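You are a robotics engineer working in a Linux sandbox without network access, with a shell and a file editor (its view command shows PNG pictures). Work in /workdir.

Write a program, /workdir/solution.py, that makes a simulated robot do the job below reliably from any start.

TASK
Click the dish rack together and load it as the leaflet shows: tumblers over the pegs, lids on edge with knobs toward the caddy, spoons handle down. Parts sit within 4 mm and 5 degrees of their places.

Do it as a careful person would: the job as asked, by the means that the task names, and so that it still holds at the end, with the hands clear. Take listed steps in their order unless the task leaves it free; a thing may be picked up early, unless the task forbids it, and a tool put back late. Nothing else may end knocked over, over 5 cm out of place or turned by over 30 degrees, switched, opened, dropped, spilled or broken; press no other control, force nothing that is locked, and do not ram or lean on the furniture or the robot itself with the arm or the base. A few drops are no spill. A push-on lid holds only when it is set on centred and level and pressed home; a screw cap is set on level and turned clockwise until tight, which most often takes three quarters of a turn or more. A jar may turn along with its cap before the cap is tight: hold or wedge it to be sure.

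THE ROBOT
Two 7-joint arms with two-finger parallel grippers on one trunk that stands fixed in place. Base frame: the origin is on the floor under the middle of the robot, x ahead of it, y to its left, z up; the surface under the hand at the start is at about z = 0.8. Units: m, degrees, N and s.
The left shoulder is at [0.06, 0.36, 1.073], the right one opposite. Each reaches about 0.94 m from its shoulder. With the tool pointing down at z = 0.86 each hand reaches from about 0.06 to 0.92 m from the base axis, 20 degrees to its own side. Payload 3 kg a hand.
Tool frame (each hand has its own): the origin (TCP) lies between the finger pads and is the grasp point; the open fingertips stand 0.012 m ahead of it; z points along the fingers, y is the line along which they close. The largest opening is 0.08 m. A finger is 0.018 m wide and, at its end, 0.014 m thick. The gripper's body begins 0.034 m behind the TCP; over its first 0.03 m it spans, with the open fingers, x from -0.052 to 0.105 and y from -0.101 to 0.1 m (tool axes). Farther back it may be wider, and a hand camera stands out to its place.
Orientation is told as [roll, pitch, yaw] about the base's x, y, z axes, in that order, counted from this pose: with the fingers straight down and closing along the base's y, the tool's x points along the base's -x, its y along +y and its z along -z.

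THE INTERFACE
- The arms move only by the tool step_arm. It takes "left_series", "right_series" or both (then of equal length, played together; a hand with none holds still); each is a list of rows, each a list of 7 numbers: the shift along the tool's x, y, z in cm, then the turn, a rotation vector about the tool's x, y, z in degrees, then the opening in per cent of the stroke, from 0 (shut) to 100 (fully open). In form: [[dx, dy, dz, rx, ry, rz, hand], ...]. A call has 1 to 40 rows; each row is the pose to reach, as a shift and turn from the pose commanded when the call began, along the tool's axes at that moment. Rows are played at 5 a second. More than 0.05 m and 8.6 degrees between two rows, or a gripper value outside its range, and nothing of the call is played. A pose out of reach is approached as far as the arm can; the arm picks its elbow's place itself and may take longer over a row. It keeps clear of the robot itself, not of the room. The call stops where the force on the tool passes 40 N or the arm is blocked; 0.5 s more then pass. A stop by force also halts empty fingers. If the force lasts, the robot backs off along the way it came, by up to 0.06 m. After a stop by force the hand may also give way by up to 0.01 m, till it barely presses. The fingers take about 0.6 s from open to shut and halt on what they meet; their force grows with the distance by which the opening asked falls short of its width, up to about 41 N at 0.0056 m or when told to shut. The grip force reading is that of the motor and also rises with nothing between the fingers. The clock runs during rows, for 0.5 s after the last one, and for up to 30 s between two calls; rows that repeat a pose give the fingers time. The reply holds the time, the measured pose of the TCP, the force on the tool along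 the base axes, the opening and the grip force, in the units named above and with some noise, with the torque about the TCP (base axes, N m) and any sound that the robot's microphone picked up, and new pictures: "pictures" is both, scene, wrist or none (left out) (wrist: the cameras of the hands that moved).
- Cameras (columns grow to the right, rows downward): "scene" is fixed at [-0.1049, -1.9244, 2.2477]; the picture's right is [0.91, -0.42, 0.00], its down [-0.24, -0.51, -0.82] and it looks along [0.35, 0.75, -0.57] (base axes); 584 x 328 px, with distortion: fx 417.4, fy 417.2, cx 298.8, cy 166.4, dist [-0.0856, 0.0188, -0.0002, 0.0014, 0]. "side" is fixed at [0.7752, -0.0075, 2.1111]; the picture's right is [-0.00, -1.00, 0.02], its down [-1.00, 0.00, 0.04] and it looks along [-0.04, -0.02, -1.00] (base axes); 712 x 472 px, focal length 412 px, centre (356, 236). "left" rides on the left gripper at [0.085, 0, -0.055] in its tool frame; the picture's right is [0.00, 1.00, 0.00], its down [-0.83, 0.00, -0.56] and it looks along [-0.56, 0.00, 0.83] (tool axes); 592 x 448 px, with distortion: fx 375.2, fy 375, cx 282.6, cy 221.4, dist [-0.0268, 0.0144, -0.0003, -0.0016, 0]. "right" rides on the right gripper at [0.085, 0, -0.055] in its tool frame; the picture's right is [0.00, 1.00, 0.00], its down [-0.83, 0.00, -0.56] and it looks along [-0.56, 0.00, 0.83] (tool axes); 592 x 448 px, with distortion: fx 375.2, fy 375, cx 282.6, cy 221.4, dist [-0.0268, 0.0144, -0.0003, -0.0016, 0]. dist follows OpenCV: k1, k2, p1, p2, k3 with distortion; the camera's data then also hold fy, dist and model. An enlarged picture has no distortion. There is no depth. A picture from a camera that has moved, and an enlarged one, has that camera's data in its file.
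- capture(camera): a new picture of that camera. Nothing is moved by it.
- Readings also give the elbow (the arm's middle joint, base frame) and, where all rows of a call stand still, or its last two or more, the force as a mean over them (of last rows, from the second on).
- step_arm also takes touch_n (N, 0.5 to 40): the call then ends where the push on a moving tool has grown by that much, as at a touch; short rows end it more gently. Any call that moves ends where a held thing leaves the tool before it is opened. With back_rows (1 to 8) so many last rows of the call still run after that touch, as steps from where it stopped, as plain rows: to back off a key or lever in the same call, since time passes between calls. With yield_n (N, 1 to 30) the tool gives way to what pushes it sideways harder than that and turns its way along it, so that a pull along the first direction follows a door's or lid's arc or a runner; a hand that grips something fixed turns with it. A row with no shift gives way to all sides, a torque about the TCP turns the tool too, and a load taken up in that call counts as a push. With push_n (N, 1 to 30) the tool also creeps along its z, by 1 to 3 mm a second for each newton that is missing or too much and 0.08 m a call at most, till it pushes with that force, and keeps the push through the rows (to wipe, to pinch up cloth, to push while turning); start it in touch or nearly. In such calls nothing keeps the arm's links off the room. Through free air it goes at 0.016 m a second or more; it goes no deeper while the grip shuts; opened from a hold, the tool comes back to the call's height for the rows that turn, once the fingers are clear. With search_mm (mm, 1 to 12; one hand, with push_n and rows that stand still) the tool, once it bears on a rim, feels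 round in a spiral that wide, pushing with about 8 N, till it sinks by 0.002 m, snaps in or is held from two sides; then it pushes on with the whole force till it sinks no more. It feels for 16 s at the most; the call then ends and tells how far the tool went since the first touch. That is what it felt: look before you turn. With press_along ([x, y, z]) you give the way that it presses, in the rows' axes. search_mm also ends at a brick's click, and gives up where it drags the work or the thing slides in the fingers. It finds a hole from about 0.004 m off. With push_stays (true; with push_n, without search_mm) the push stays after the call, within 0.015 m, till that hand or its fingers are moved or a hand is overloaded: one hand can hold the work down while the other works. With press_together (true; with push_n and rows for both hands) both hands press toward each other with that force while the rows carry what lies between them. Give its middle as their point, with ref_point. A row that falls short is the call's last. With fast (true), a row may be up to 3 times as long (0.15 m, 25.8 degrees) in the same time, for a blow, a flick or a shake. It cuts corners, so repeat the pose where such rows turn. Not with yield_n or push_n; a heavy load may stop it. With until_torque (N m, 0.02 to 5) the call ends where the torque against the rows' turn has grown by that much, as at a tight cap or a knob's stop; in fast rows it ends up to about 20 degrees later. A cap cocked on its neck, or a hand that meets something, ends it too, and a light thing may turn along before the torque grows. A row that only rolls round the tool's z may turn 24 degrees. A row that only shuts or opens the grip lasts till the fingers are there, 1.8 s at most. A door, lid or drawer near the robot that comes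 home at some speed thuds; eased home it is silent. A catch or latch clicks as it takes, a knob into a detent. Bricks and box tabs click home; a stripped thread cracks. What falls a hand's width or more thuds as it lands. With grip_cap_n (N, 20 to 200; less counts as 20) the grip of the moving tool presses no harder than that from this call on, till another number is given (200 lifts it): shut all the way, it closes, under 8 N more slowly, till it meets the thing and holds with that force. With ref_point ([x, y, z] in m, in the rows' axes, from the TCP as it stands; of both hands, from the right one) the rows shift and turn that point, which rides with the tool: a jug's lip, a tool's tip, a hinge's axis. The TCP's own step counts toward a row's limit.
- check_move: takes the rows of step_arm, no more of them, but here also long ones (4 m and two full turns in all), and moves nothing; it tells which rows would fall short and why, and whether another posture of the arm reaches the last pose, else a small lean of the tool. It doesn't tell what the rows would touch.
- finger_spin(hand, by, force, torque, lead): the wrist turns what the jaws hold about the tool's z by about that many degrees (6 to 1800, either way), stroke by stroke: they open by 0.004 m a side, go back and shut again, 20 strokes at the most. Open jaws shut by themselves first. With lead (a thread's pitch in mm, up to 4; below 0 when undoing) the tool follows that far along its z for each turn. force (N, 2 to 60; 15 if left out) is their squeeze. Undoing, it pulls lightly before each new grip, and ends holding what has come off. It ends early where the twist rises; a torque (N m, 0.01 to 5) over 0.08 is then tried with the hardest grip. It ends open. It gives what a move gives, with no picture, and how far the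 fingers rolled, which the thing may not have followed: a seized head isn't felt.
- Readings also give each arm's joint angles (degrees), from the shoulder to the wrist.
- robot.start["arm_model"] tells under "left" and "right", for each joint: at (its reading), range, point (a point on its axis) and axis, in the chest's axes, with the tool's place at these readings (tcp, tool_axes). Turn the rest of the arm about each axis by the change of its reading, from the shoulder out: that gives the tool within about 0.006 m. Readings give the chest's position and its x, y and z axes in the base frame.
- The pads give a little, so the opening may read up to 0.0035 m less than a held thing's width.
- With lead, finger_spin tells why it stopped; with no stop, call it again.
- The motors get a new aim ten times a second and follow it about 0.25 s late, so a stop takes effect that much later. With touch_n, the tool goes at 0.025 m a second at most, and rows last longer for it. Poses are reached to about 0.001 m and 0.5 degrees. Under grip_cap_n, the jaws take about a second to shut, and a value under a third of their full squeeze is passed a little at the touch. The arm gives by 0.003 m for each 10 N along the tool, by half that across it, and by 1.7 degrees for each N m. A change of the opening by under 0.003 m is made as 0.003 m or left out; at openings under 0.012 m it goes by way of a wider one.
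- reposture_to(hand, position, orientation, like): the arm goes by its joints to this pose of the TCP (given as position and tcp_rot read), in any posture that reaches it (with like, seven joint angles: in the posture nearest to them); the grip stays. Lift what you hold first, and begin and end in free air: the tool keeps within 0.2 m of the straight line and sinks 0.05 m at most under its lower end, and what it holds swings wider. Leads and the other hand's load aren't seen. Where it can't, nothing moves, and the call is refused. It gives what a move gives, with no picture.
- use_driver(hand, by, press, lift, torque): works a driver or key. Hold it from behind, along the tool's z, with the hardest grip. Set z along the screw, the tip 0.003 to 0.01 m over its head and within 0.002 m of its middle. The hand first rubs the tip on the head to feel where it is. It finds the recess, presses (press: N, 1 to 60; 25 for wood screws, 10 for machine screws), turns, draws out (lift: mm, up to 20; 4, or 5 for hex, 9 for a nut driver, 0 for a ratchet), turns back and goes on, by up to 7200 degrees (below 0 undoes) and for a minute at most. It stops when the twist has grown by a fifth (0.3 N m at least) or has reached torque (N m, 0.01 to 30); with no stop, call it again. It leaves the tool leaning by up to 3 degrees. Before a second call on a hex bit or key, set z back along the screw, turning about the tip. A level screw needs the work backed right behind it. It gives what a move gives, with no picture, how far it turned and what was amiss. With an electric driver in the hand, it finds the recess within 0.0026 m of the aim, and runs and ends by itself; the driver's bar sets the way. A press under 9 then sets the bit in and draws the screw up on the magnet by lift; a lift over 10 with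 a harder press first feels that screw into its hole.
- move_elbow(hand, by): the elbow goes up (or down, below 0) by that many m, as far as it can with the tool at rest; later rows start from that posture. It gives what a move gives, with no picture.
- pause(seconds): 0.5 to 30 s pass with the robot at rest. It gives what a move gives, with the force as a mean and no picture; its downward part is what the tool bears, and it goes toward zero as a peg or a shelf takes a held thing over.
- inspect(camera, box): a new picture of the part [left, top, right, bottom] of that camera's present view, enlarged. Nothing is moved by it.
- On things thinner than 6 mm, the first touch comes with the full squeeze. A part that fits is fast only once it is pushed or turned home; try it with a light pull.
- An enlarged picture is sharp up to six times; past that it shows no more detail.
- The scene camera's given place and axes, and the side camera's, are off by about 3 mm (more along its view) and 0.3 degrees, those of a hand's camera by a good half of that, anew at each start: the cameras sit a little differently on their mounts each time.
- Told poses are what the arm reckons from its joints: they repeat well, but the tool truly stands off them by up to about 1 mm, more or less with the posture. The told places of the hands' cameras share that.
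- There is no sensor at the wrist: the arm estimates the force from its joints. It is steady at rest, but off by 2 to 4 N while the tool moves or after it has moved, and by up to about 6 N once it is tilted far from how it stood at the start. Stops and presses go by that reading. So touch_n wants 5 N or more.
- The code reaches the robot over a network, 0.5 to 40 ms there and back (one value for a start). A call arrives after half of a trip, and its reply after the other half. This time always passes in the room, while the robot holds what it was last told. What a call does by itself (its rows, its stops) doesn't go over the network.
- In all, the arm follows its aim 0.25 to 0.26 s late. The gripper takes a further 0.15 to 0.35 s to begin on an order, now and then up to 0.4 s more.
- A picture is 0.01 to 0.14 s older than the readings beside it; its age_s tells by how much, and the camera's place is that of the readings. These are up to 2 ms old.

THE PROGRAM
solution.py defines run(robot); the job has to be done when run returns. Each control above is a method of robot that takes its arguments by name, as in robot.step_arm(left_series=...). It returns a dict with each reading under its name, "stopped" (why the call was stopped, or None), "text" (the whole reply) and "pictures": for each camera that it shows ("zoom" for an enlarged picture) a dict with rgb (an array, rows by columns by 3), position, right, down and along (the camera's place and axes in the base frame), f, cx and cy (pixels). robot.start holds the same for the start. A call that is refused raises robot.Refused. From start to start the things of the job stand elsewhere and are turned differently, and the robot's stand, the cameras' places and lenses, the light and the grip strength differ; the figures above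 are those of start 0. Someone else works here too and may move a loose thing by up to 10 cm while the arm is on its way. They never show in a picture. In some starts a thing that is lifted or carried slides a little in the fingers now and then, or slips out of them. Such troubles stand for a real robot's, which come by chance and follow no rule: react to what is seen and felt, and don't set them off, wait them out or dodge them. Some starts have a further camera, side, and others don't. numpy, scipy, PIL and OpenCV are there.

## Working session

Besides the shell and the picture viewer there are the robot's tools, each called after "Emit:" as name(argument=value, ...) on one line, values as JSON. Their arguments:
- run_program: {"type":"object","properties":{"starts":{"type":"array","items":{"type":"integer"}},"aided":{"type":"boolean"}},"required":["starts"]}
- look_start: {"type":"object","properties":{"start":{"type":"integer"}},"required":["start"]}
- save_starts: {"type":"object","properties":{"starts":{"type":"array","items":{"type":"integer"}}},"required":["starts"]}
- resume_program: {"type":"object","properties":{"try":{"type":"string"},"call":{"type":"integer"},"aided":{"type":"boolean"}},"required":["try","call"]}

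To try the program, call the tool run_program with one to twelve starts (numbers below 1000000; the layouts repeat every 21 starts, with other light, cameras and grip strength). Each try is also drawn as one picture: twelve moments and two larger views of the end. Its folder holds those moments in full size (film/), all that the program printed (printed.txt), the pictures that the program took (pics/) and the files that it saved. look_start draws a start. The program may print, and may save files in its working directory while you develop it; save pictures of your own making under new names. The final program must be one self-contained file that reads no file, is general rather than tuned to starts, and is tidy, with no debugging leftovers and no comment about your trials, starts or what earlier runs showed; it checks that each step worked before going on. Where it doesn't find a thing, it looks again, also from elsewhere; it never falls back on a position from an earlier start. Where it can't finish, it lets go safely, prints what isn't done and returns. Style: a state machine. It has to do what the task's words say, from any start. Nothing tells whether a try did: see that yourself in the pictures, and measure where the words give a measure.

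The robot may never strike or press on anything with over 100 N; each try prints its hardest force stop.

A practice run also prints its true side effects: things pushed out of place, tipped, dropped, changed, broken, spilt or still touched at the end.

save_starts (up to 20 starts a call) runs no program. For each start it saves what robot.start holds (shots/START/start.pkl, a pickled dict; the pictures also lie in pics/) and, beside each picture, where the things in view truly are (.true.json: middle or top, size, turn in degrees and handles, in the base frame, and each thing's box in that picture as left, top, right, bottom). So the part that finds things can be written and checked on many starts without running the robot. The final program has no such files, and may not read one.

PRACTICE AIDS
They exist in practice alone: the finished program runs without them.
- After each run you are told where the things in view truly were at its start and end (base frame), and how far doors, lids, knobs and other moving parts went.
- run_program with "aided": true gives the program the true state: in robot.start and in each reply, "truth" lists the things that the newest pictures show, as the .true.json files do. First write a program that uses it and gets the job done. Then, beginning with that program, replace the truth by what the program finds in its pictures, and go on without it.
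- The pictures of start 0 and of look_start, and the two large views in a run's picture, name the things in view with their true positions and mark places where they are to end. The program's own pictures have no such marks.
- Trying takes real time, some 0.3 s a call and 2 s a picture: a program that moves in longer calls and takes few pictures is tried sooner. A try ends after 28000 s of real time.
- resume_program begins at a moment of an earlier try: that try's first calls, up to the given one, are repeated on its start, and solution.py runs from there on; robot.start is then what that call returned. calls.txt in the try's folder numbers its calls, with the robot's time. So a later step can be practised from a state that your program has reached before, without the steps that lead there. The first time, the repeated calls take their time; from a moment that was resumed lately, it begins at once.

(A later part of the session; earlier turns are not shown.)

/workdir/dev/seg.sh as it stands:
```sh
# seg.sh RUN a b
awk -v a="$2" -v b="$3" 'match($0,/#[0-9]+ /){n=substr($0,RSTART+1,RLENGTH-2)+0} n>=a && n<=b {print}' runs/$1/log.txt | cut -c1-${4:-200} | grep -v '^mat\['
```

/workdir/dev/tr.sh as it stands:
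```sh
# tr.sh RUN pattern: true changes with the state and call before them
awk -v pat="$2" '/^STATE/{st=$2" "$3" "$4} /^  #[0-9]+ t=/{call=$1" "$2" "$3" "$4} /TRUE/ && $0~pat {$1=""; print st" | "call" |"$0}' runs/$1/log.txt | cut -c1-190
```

```bash
cd /workdir && bash dev/seg.sh 054_start331 722 746 260; grep -c 'TRUE.*rack ' runs/05[34]_start*/log.txt; for d in runs/05[34]_start*; do bash dev/tr.sh $(basename $d) "rack " | grep repo | cut -c1-120 | sed "s/^/${d: -12} /"; done
```

```text
#722 spoon 1 r0/8 [497.6 -261.2 805.1] [843.1 -265.2 966.6]
STATE approach spoon 1
  #723 t=1046.3 l repo p=[0.3719, 0.4993, 1.2483] r=[0.0, -10.1, 23.8] F=[-0.5, 0.1, -0.9] w=0.0798
  #724 t=1048.6 r repo p=[0.569, -0.2626, 1.0694] r=[-0.2, 2.7, 24.3] F=[0.8, 1.3, 0.5] w=0.08
  #725 t=1050.1 r repo p=[0.51, -0.2613, 0.8694] r=[0.0, 0.2, 0.7] F=[0.9, 0.3, -0.4] w=0.08
    fit@726 approach spoon [1.8 0.3 -0.0] [-0.0 0.0 0.2] s=0.90 n=69
  #727 t=1051.6 r step p=[0.513, -0.2606, 0.8334] r=[-0.1, -0.4, 0.5] F=[2.2, 0.4, 1.2] w=0.0303
    fit@728 approach spoon [-0.2 0.1 -0.1] [-0.0 0.0 -0.1] s=0.89 n=63
  #729 t=1052.9 r step p=[0.5118, -0.2604, 0.814] r=[-0.2, 0.3, 0.6] F=[-0.6, 1.1, -0.3] w=0.0303
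STATE grasp spoon 1
  #730 t=1054.0 r step p=[0.5118, -0.2602, 0.8138] r=[-0.1, 0.4, 0.6] F=[0.5, 0.8, -0.4] w=0.0114
  #731 t=1054.7 r step p=[0.5118, -0.2604, 0.8232] r=[-0.1, 0.4, 0.5] F=[0.7, -1.1, -0.7] w=0.0114
  #732 t=1056.0 r step p=[0.5112, -0.261, 0.9281] r=[-0.2, 0.4, 0.6] F=[1.8, 1.0, -0.9] w=0.0114
STATE carry spoon 1
  #733 t=1057.5 r repo p=[0.5114, -0.261, 1.0611] r=[-0.1, 0.3, 0.5] F=[1.6, -0.3, -0.2] w=0.0114
  #734 t=1062.4 r repo p=[0.8429, -0.2743, 1.1734] r=[144.3, -89.7, -56.4] F=[0.3, 0.9, 2.0] w=0.0114
      TRUE 734 repo ('rack ', 764, -108, 979, 0, -179) ('small', 764, -125, 1020, 100, 179) ('small', 765, -193, 1023, 92, -114) ('spoon', 769, -265, 1003, 0, -179) (16 listed)
STATE align spoon 1
  #735 t=1063.9 l repo p=[0.4574, 0.4765, 1.1929] r=[-8.9, -6.7, 24.6] F=[-1.0, -0.6, -1.4] w=0.0798
  #736 t=1066.6 l repo p=[0.638, -0.1907, 1.2249] r=[0.1, -35.7, -19.9] F=[-1.3, 0.5, -1.0] w=0.0798
    fit@737 align spoon [-0.3 1.1 -0.6] [0.0 0.3 0.2] s=0.95 n=86 | caddy [2.3 2.1 0.8] [-0.1 0.1 0.5] s=0.88 n=74
  #739 t=1067.7 r step p=[0.846, -0.271, 1.1498] r=[-61.0, -89.7, 149.3] F=[1.3, -2.1, 2.4] w=0.0114
    fit@740 align spoon [0.0 0.3 0.3] [0.1 0.0 -0.1] s=0.95 n=87 | caddy [0.3 -0.0 0.4] [-0.0 0.1 0.0] s=0.85 n=70
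  #742 t=1068.7 r step p=[0.8465, -0.2699, 1.1502] r=[99.0, -90.0, -9.9] F=[-0.6, -0.6, 1.5] w=0.0114
STATE insert spoon 1
  #743 t=1072.8 r step p=[0.8464, -0.2708, 1.0592] r=[46.8, -89.6, 41.8] F=[0.1, 0.0, 2.3] w=0.0114
STATE release spoon 1
  #744 t=1073.9 r step p=[0.8465, -0.2708, 1.0591] r=[47.7, -89.5, 41.0] F=[-0.2, -0.1, 2.4] w=0.0304
  #745 t=1075.0 r step p=[0.8445, -0.3261, 1.0584] r=[44.1, -89.5, 44.6] F=[2.0, -1.0, 1.9] w=0.0304
  #746 t=1076.5 r step p=[0.8443, -0.3262, 1.0584] r=[47.9, -89.5, 40.7] F=[2.1, 0.2, 1.7] w=0.08
      TRUE 746 step ('small', 765, -193, 1023, 92, -113) (16 listed)
STATE check spoon 1
    fit@747 check spoon [0.2 -0.1 0.3] [-0.6 -0.1 -0.3] s=0.63 n=62 | caddy [1.5 0.2 -0.8] [0.0 0.0 0.1] s=0.68 n=66
    fit@747 check spoon [-0.2 -0.9 0.4] [0.8 -0.3 -0.0] s=0.19 n=17 | caddy [1.5 0.4 -0.8] [0.0 0.0 0.1] s=0.68 n=66
    fit@747 check spoon [-0.2 1.1 -0.1] [-0.1 -0.4 0.1] s=0.13 n=5 | caddy [1.4 0.2 -0.9] [0.0 0.0 0.1] s=0.68 n=66
    fit@747 check spoon [0.9 1.3 0.2] [-2.3 1.1 -0.6] s=0.34 n=16 | caddy [1.4 0.0 -1.0] [0.0 0.0 0.1] s=0.68 n=66
    fit@747 check spoon [1.0 -1.7 -0.4] [0.9 1.3 -0.2] s=0.26 n=16 | caddy [1.7 1.2 -0.5] [0.0 0.0 0.0] s=0.67 n=63
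    fit@747 check spoon [-0.1 -0.4 -0.1] [0.1 -0.1 0.2] s=0.10 n=3 | caddy [1.6 0.8 -0.7] [0.0 0.0 0.1] s=0.67 n=63
    fit@747 check spoon [-0.3 0.3 -0.1] [-0.5 -0.1 -0.1] s=0.14 n=10 | caddy [1.5 0.4 -0.8] [0.0 0.0 0.1] s=0.67 n=65
    fit@747 check spoon [-0.2 -0.3 0.1] [0.2 -0.2 -0.1] s=0.11 n=3 | caddy [1.5 0.2 -0.8] [0.0 0.0 0.1] s=0.67 n=65
    fit@747 check spoon [-0.7 0.0 0.2] [-0.2 -0.6 -0.4] s=0.18 n=14 | caddy [1.4 0.2 -0.9] [0.0 0.0 0.1] s=0.67 n=66
    fit@747 check spoon [-0.5 -0.4 -0.6] [-0.0 0.1 0.5] s=0.23 n=14 | caddy [1.7 0.9 -0.5] [0.0 0.0 0.1] s=0.67 n=63
    fit@747 check spoon [1.9 0.1 0.5] [-0.1 0.6 -0.4] s=0.31 n=24 | caddy [1.4 0.2 -1.0] [0.0 -0.0 0.1] s=0.68 n=66
    fit@747 check spoon [1.0 -0.1 0.2] [0.1 0.5 0.1] s=0.11 n=6 | caddy [1.5 0.3 -0.8] [0.0 0.0 0.1] s=0.68 n=66
    fit@747 check spoon [0.7 -0.6 0.2] [1.2 0.4 -0.1] s=0.26 n=16 | caddy [1.5 0.5 -0.8] [0.0 0.0 0.1] s=0.67 n=65
    fit@747 check spoon [-0.7 0.5 -0.5] [-1.7 0.1 0.5] s=0.24 n=17 | caddy [1.6 0.5 -0.7] [0.0 0.0 0.1] s=0.68 n=65
    fit@747 check spoon [-0.7 -0.5 0.1] [0.7 -0.6 -0.1] s=0.19 n=12 | caddy [1.5 0.5 -0.7] [0.0 0.0 0.1] s=0.67 n=65
    fit@747 check spoon [-0.6 0.2 0.0] [-0.2 -0.4 0.0] s=0.27 n=17 | caddy [1.5 0.4 -0.8] [0.0 0.0 0.1] s=0.68 n=65
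    fit@747 check spoon [-0.9 0.1 0.0] [-0.1 -0.4 -0.2] s=0.19 n=11 | caddy [1.5 0.2 -0.8] [0.0 0.0 0.1] s=0.67 n=66
    fit@747 check spoon [-1.2 1.4 0.3] [-0.6 -0.8 -0.5] s=0.24 n=13 | caddy [1.3 -0.6 -1.1] [0.0 0.0 0.1] s=0.68 n=66
    fit@747 check spoon [0.0 -0.0 0.2] [-0.2 -0.1 -0.4] s=0.67 n=67 | caddy [1.5 0.3 -0.8] [0.0 0.0 0.1] s=0.67 n=63
#722 spoon 1 r0/8 [-1.3 -0.5 1.4] 3.0 
STATE choose spoon 2
runs/053_start320/log.txt:3
runs/053_start323/log.txt:1
runs/053_start325/log.txt:1
runs/053_start327/log.txt:1
runs/053_start328/log.txt:2
runs/053_start329/log.txt:1
runs/053_start330/log.txt:1
runs/053_start331/log.txt:6
runs/053_start335/log.txt:1
runs/053_start336/log.txt:1
runs/053_start338/log.txt:1
runs/053_start341/log.txt:1
runs/054_start320/log.txt:2
runs/054_start323/log.txt:5
runs/054_start325/log.txt:2
runs/054_start327/log.txt:3
runs/054_start329/log.txt:5
runs/054_start330/log.txt:2
runs/054_start331/log.txt:18
runs/054_start335/log.txt:7
runs/054_start338/log.txt:2
runs/054_start341/log.txt:3
053_start320 approach lid 1 | #156 t=226.7 l repo | 156 repo ('rack ', 761, -49, 979, 0, 180) (16 listed)
053_start320 carry spoon 1 | #295 t=433.7 r repo | 295 repo ('large', 761, 74, 1040, 92, 168) ('large', 762, 4, 1040, 91, -179) ('rac
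053_start323 approach lid 1 | #137 t=198.6 l repo | 137 repo ('rack ', 761, -89, 979, 0, -180) (16 listed)
053_start325 approach lid 1 | #139 t=204.3 l repo | 139 repo ('rack ', 761, -61, 979, 0, -176) (16 listed)
053_start327 approach lid 1 | #141 t=200.3 l repo | 141 repo ('rack ', 761, -48, 979, 0, -180) (16 listed)
053_start328 approach lid 1 | #157 t=230.8 l repo | 157 repo ('rack ', 759, -28, 979, 0, -180) (16 listed)
053_start329 approach lid 1 | #140 t=200.6 l repo | 140 repo ('rack ', 772, -131, 979, 0, -180) (16 listed)
053_start330 approach lid 1 | #155 t=232.9 l repo | 155 repo ('rack ', 761, -139, 979, 0, 180) (16 listed)
053_start331 approach lid 1 | #154 t=228.3 l repo | 154 repo ('rack ', 762, -100, 979, 0, 180) (16 listed)
053_start331 carry spoon 1 | #319 t=476.2 r repo | 319 repo ('large', 761, 22, 1040, 92, -180) ('large', 762, -48, 1040, 91, 180) ('r
053_start335 approach lid 1 | #139 t=199.5 l repo | 139 repo ('rack ', 760, -90, 979, 0, -180) (16 listed)
053_start336 approach lid 1 | #156 t=222.5 l repo | 156 repo ('rack ', 761, -18, 979, 0, 176) (16 listed)
053_start338 approach lid 1 | #136 t=193.6 l repo | 136 repo ('rack ', 761, -80, 979, 0, 180) (16 listed)
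053_start341 approach lid 1 | #155 t=229.0 l repo | 155 repo ('rack ', 760, -61, 979, 0, -176) (16 listed)
054_start320 approach lid 3 | #155 t=219.8 l repo | 155 repo ('rack ', 761, -49, 979, 0, 180) (16 listed)
054_start323 approach lid 3 | #137 t=196.6 l repo | 137 repo ('rack ', 762, -88, 979, 0, -180) (16 listed)
054_start325 approach lid 3 | #140 t=200.7 l repo | 140 repo ('rack ', 761, -62, 979, 0, -176) (16 listed)
054_start327 approach lid 3 | #138 t=201.6 l repo | 138 repo ('rack ', 761, -49, 979, 0, -180) (16 listed)
054_start329 approach lid 3 | #138 t=198.9 l repo | 138 repo ('rack ', 772, -130, 979, 0, -180) (16 listed)
054_start330 approach lid 3 | #152 t=221.7 l repo | 152 repo ('rack ', 761, -139, 979, 0, -180) (16 listed)
054_start331 approach lid 3 | #159 t=228.3 l repo | 159 repo ('rack ', 761, -109, 979, 0, 180) (16 listed)
054_start331 carry lid 4 | #389 t=513.5 l repo | 389 repo ('rack ', 762, -107, 979, 0, -180) ('small', 762, -123, 1020, 100, 178) (16
054_start331 carry spoon 1 | #734 t=1062.4 r repo | 734 repo ('rack ', 764, -108, 979, 0, -179) ('small', 764, -125, 1020, 100, 179) 
054_start335 approach lid 3 | #141 t=199.2 l repo | 141 repo ('rack ', 761, -89, 979, 0, 180) (16 listed)
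054_start338 approach lid 3 | #137 t=194.7 l repo | 137 repo ('rack ', 761, -78, 979, 0, -180) (16 listed)
054_start341 approach lid 3 | #157 t=231.1 l repo | 157 repo ('rack ', 760, -60, 979, 0, -176) (16 listed)
```

```bash
cd /workdir && ls && wc -l src/*.py && cat src/40_arm.py
```

```text
E3.pkl
__pycache__
cal.py
dev
dv.py
fitshape.py
fs2.py
m1.py
m2.py
m3.py
mk.sh
mont.py
pics
runs
shots
sol_v10.py
sol_v11.py
sol_v12.py
solution.py
src
src_v1
src_v10
src_v11
src_v12
src_v2
src_v3
src_v4
src_v5
src_v6
src_v7
src_v8
src_v9
start0
summ.py
sv
v
   106 src/00_head.py
    76 src/10_shapes.py
   343 src/15_parts.py
   535 src/20_vision.py
    99 src/30_kin.py
   331 src/40_arm.py
   625 src/50_job.py
  2115 total


# ---------------------------------------------------------------- planning and moving

class Cell:
    """The robot, its latest readings, what is known to stand on the table, and tool poses where a grasp has failed."""

    def __init__(self, robot):
        self.robot = robot
        self.reading = robot.start
        self.things, self.snags = [], []
        self.rng = np.random.default_rng(0)
        self.arms = [Arm(self, side) for side in ("left", "right")]

    def call(self, control, **arguments):
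        """Use a control of the robot and keep track of the load."""
        self.reading = getattr(self.robot, control)(**arguments)
        for arm in self.arms:
            if arm.load:
                arm.load.T = arm.T @ arm.held
                if arm.width < arm.grip.width / 2 - 0.001 or "left the tool" in (self.reading.get("stopped") or ""):
                    name, arm.load = arm.load.kind.name, None
                    raise Trouble(f"the {name} has left the hand")
        return self.reading

    def gaps(self, centres, radii, skip=(), floor=True):
        """The smallest gap to the room and its things, for each set of balls."""
        gap = np.minimum(LEFT_WALL - centres[..., 1], BACK_WALL - centres[..., 0])
        if floor:
            gap = np.minimum(gap, centres[..., 2] - TABLE)
        within, points = np.max(radii) + 0.04, centres.reshape(-1, 3)
        low, high = points.min(0, initial=9) - within, points.max(0, initial=-9) + within
        for thing in self.things:
            corners = carry(thing.T, thing.kind.solid.corners)
            if thing not in skip and (corners.max(0) > low).all() and (corners.min(0) < high).all():
                gap = np.minimum(gap, thing.kind.solid.distance(carry(inv(thing.T), centres), within))
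        return np.minimum((gap - radii).min(-1), 0.04)

    def touching(self, thing, within=0.004):
        return [other for other in self.things if thing.touches(other, within)]

    def room(self, thing, places):
        """How far the thing would stay from all else and from the table's edge, standing at each place."""
        skin = carry(places, thing.kind.solid.skin)
        edge = np.minimum(skin[..., 0] - TABLE_FRONT, TABLE_LEFT - skin[..., 1]).min(-1)
        return np.minimum(self.gaps(skin, 0.0, [thing], floor=False), edge)


@dataclass
class Visit:
    """How the hand comes to a thing or leaves it.

    It holds the grip or scoop that is used, the heave, the straight way of the empty hand from there to its hover,
    and the hover postures without and with load.
    """
    grip: Grip
    heave: np.ndarray
    way: np.ndarray
    q_empty: np.ndarray
    q_loaded: np.ndarray


class Arm:
    def __init__(self, cell, side):
        start = cell.robot.start
        chest = pose(*start["chest position"])
        chest[:3, :3] = np.array(start["chest axes"]).T
        self.cell, self.side = cell, side
        self.chain = Chain(start["arm_model"][side], chest)
        self.home = np.array([-24 if side == "left" else -40, -45, 0, 135, 0, 80, 0], float)
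        self.opening = 0.08
        self.load = self.held = self.grip = None
        self.mount, self.table_tone = np.eye(4), np.zeros(3, np.float32)

    def read(self, name):
        return np.array(self.cell.reading[f"{self.side}_{name}"], float)

    @property
    def T(self):
        return pose(*self.read("position"), *self.read("tcp_rot")) @ pose(ry=180)

    @property
    def q(self):
        return self.read("joint angles")

    @property
    def width(self):
        return float(self.read("grip_width"))

    @property
    def other(self):
        return next(arm for arm in self.cell.arms if arm is not self)

    def body(self, q):
        """Balls that fill the arm in these postures."""
        hand, links = hand_balls(self.chain.forward(q)[0], self.width), self.chain.link_balls(q)
        return np.concatenate([hand[0], links[0]], 1), np.r_[hand[1], links[1]]

    def gaps(self, q):
        """How far the arm and its load stay from everything, the other arm included, in each posture."""
        centres, radii = self.body(q)
        if self.load:
            skin = carry(self.chain.forward(q)[0] @ self.held, self.load.kind.solid.skin)
            centres, radii = np.concatenate([centres, skin], 1), np.r_[radii, np.zeros(skin.shape[1])]
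        theirs, sizes = (part[..., 2 * len(FINGER)::2, :] if part.ndim == 3 else part[2 * len(FINGER)::2]
                         for part in self.other.body(self.other.q))
        between = cdist(centres.reshape(-1, 3), theirs[0]) - sizes
        between = (between.min(1).reshape(len(centres), -1) - radii).min(1) - 0.02
        return np.minimum(self.cell.gaps(centres, radii, skip=[self.load]), between)

    # -- choosing grips

    def visits(self, thing, grips, places):
        """Costs and visits for every grip at every place of the thing, which may rub on what it touches there."""
        cell, solid, lift = self.cell, thing.kind.solid, thing.kind.lift
        touching = cell.touching(Thing(thing.kind, places[0]))
        costs, found = np.full((len(grips), len(places)), np.inf), np.full((len(grips), len(places)), None)
        owners, catches = zip(*((g, catch) for g, grip in enumerate(grips) for catch in (grip, *grip.scoops)))
        c, p = np.indices((len(catches), len(places))).reshape(2, -1)
        contact = places[p] @ np.array([catch.T for catch in catches])[c]
        opening = np.array([catch.opening for catch in catches])[c]
        heave = np.einsum("nij,nj->ni", places[p, :3, :3], np.array([catch.heave for catch in catches])[c])
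        wrist = contact[:, :3, 3] - 0.21 * contact[:, :3, 2]
        live = np.flatnonzero((norm(wrist - self.chain.shoulder, axis=1) < 0.82) & (contact[:, 2, 2] < 0.1)
                              & (heave[:, 2] >= 0.4 * norm(heave, axis=1)))

        def hand_gap(way):
            gap = np.full(len(live), np.inf)
            for share in (0, 0.15, 0.35, 0.65, 1):
                k = np.flatnonzero(gap > 0.001)
                centres, radii = hand_balls(shifted(contact[live[k]], share * way[k]), opening[live[k]])
                own = solid.distance(carry(inv(places[p[live[k]]]), centres), 0.06) - radii
                gap[k] = np.minimum(gap[k], np.where(own.min(1) > 0, cell.gaps(centres, radii, [thing]), -1))
            return gap

        ways = thing.kind.hover * np.stack([np.tile((0, 0, 1), (len(live), 1)), -contact[live, :3, 2]])
        gaps = np.stack([hand_gap(way) for way in ways])
        pick = (gaps[1] > gaps[0] + 0.001).astype(int), np.arange(len(live))
        clear = gaps[pick] > 0.001
        if not clear.any():
            return costs, found
        way, gap = ways[pick][clear], gaps[pick][clear]
        c, p, contact, heave = (array[live[clear]] for array in (c, p, contact, heave))
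        squares = [grips[owners[n]] for n in c]
        q, cost = self.chain.postures(contact)
        links = cell.gaps(*self.chain.link_balls(q.reshape(-1, 7)), [thing]).reshape(cost.shape)
        cost = cost + np.where(links > 0.005, np.exp(-links / 0.015), np.inf)
        q, cost, ends = q[np.arange(len(q)), cost.argmin(1)], cost.min(1), []
        for offset in (way, heave + (0, 0, lift)):
            end = q
            for share in (0.5, 1):
                end, extra = self.chain.solve(shifted(contact, share * offset), end)
                cost = cost + 0.15 * extra
            ends.append(end)
        for share in (0.2, 0.6, 1):
            hand = raised(shifted(contact, heave), share * lift)
            gap = np.minimum(gap, cell.gaps(*hand_balls(hand, [grip.width for grip in squares]), [thing]))
            skin = carry(hand @ inv([grip.T for grip in squares]), solid.skin)
            cost[cell.gaps(skin, 0.0, [thing, *touching], floor=False) < 0.001] = np.inf
        cost += np.where(gap > 0.001, 3 * np.exp(-gap / 0.005), np.inf) + [catches[n].cost / 2 for n in c]
        for snag in cell.snags:
            alike = (contact[:, :3, 1] @ snag[:3, 1]) ** 8
            cost += 3 * alike * np.exp(-norm(contact[:, :3, 3] - snag[:3, 3], axis=1) / 0.02)
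        for k in np.argsort(-cost):
            costs[owners[c[k]], p[k]] = cost[k]
            found[owners[c[k]], p[k]] = Visit(catches[c[k]], heave[k], way[k], ends[0][k], ends[1][k])
        return costs, found

    def holds(self, thing, grip, contacts):
        """Costs and visits for the grip on a thing that is held in free air, with the tool at each of these poses."""
        ways = -thing.kind.hover * contacts[:, :3, 2]
        q, cost = self.chain.postures(contacts)
        q, cost = q[np.arange(len(q)), cost.argmin(1)], cost.min(1)
        back, extra = self.chain.solve(shifted(contacts, ways), q, steps=10)
        gap = np.minimum(*(self.cell.gaps(*self.body(posture), [thing]) for posture in (q, back)))
        return (np.where(gap > 0.025, cost + 0.3 * extra, np.inf),
                [Visit(grip, np.zeros(3), *visit) for visit in zip(ways, back, q)])

    def fits(self, T):
        """Whether the hand has room at a nearby pose, and reaches it."""
        room = self.cell.gaps(*hand_balls(T[None], self.width), [self.load])[0]
        return room > -0.002 and np.isfinite(self.chain.solve(T[None], self.q[None], steps=10)[1][0])

    # -- moving

    def passable(self, a, b, margin):
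        """Whether the joints can go straight from one posture to another; a coarse test comes first."""
        for count in (5, int(np.abs(b - a).max() / 2.5) + 4):
            q = np.linspace(a, b, count)
            tcp = self.chain.forward(q)[0][:, :3, 3]
            straight = np.linspace(tcp[0], tcp[-1], count)
            if norm(tcp - straight, axis=1).max() > 0.16 or tcp[:, 2].min() < straight[:, 2].min() - 0.04:
                return False
            gaps, away = self.gaps(q), norm(np.stack([q - a, q - b]), axis=2)
            if (gaps < np.minimum(margin, (gaps[[0, -1], None] - 0.002 + 0.0005 * away).min(0))).any():
                return False
        return True

    def waypoints(self, goal):
        """Free postures for a way to the goal: shifted and turned by shares at several heights, and some at random."""
        shares = [(k / 4, k / 4) for k in range(5)] + [(0.5, 0), (1, 0), (1, 0.33), (1, 0.67), (0, 1)]
        shift, turn, height = np.array([(*pair, z) for z in np.arange(0, 0.27, 0.044) for pair in shares]).T[..., None]
        q = self.q + turn * (goal - self.q)
        T = self.chain.forward(q)[0]
        up = np.einsum("nij,nj->ni", T[:, :3, :3], unit((1 - turn) * T[0, 2, :3] + turn * T[4, 2, :3]))
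        T[:, :3, :3] = Rotation.from_rotvec(np.cross(up, (0, 0, 1))).as_matrix() @ T[:, :3, :3]
        pivots = carry(T, [carry(self.held, self.load.kind.solid.middle) if self.load else np.zeros(3)])[:, 0]
        T = shifted(T, (1 - shift) * pivots[0] + shift * pivots[4] + height * (0, 0, 1) - pivots)
        q = self.chain.solve(T, q, steps=12)[0]
        rng = self.cell.rng
        scattered = rng.normal(rng.dirichlet(np.ones(3), 40) @ np.array([q[40], q[44], self.home]), 12)
        q = np.clip([*np.delete(q, (0, 4), 0), *scattered], self.chain.low + 4, self.chain.high - 4)
        return q[self.gaps(q) > 0.012]

    def route(self, goal, barred):
        """Postures to pass on the way to the goal, by a lazy search; a load is kept low and over the table."""
        if not barred and not self.load and self.passable(self.q, goal, 0.025):
            return [goal]
        nodes = np.array([self.q, goal, *self.waypoints(goal)])
        tcp = self.chain.forward(nodes)[0][:, :3, 3]
        risk = ((tcp[:, 2] - TABLE + 3 * np.maximum(0.5 - tcp[:, 0], 0)) / 0.12) ** 2 * bool(self.load)
        for margin in (0.012 if self.load else 0.025, 0.006):
            length = (cdist(nodes, nodes) + 20) * (1 + risk + risk[:, None])
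            for a, b in barred:
                length[np.ix_(norm(nodes - a, axis=1) < 3, norm(nodes - b, axis=1) < 3)] = 0
            checked = set()
            for _ in range(600):
                before = dijkstra(length, indices=0, return_predecessors=True)[1]
                path = [1]
                while path[0] > 0:
                    path.insert(0, before[path[0]])
                if path[0] < 0:
                    break
                legs = [leg for leg in zip(path, path[1:]) if leg not in checked]
                blocked = next((leg for leg in legs if not self.passable(*nodes[list(leg)], margin)), None)
                if blocked is None:
                    return list(nodes[path[1:]])
                checked.update(legs[:legs.index(blocked)])
                length[blocked] = 0
        raise Trouble(f"the {self.side} arm finds no free way")

    def travel(self, goal):
        """Go to a posture through free air; if the robot refuses one way after another, the tool is led by rows."""
        if self.gaps(goal)[0] < 0:
            raise Trouble(f"there is no room for the {self.side} arm")
        barred = []
        while np.abs(self.q - goal).max() > 0.5:
            by_rows = len(barred) > 3
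            for q in self.route(goal, [] if by_rows else barred):
                T = self.chain.forward(q)[0][0]
                try:
                    stopped = self.cell.call("reposture_to", hand=self.side, position=T[:3, 3].tolist(),
                                             orientation=roll_pitch_yaw(T), like=q.tolist())["stopped"]
                except self.cell.robot.Refused:
                    if not by_rows:
                        barred.append((self.q, q))
                        break
                    stopped = self.trace(q)
                if stopped:
                    raise Trouble(f"the {self.side} arm was stopped: {stopped}")
            else:
                return

    def trace(self, goal):
        """Lead the tool along the way that it takes if the joints go straight to a posture; tells what stopped it."""
        stages = np.linspace(self.q, goal, int(np.abs(goal - self.q).sum() / 110) + 2)
        for a, b in zip(stages, stages[1:]):
            poses = self.chain.forward(np.linspace(a, b, 41))[0]
            stopped = self.play([untwist(inv(poses[0]) @ T) for T in poses[1:]])["stopped"]
            if stopped or apart(self.T, poses[-1])[0] > 0.02:
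                return stopped or "it fell short"
        return None

    def play(self, steps, **options):
        """Move through six-vectors, all counted in the tool's axes from the commanded pose."""
        rows = np.array([[*(100 * step[:3]), *np.degrees(step[3:]), 1250 * self.opening] for step in steps])
        return self.cell.call("step_arm", **{f"{self.side}_series": rows.tolist()}, pictures="none", **options)

    def step(self, step, pace=0.04, hold=0, **options):
        count = min(math.ceil(max(norm(step[:3]) / pace, norm(step[3:]) / (3 * pace), 1e-3)), 40 - hold)
        return self.play(np.outer(np.minimum(np.arange(1, count + hold + 1) / count, 1), step), **options)

    def line(self, target, **options):
        return self.step(untwist(inv(self.T) @ target), **options)

    def nudge(self, offset, **options):
        return self.step(np.r_[np.asarray(offset) @ self.T[:3, :3], 0, 0, 0], **options)

    def back_out(self, distance):
        """If the hand is close to something, draw it up or, where that is freer and it is empty, back."""
        if self.gaps(self.q)[0] < 0.015:
            ways = distance * np.array([(0, 0, 1)] + ([] if self.load else [-self.T[:3, 2]]))
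            room = [self.cell.gaps(*hand_balls(shifted(np.array([self.T] * 4), np.outer((0.1, 0.3, 0.6, 1), way)),
                                               self.width)).min() for way in ways]
            self.nudge(ways[np.argmax(room)], pace=0.02)

    def set_jaws(self, opening, **options):
        self.opening = opening
        return self.step(np.zeros(6), **options)

    # -- looking

    def look(self):
        picture = self.cell.robot.capture(camera=self.side)["pictures"][self.side]
        own, theirs = hand_balls(self.T, self.width), self.other.body(self.other.q)
        fingers = 2 * len(FINGER)
        return View(picture, self, (np.vstack([own[0][:fingers], theirs[0][0]]), np.r_[own[1][:fingers], theirs[1]]))

    def sight(self, eyes, points):
        """For each eye, the share of the points that are hidden neither by this arm nor by a thing."""
        centres, radii = self.body(self.q)
        shares = []
        for eye in eyes:
            rays, balls = points - eye, centres[0] - eye
            nearest = np.clip(rays @ balls.T / (rays * rays).sum(1, keepdims=True), 0, 1)[..., None] * rays[:, None]
            seen = (norm(nearest - balls, axis=2) > radii).all(1)
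            for thing in self.cell.things:
                seen[seen] = ~thing.hides(eye, points[seen])
            shares.append(seen.mean())
        return np.array(shares)

    def viewpoint(self, target, stances):
        """The best posture to look at a point from; stances are (distance, azimuth, elevation, roll, handicap)."""
        cameras = np.array([pose(*target, ry=90 + elevation, rz=azimuth) @ pose(z=-distance, rz=90 + roll)
                            for distance, azimuth, elevation, roll, _ in stances])
        q, cost = self.chain.postures(cameras @ inv(CAMERA))
        cost = (cost + np.array(stances)[:, 4:] + np.abs(q - self.q).max(-1) / 400).ravel()
        for k in np.argsort(cost)[:np.isfinite(cost).sum()]:
            if self.gaps(q.reshape(-1, 7)[k])[0] > 0.02:
                return q.reshape(-1, 7)[k]
        return None
```

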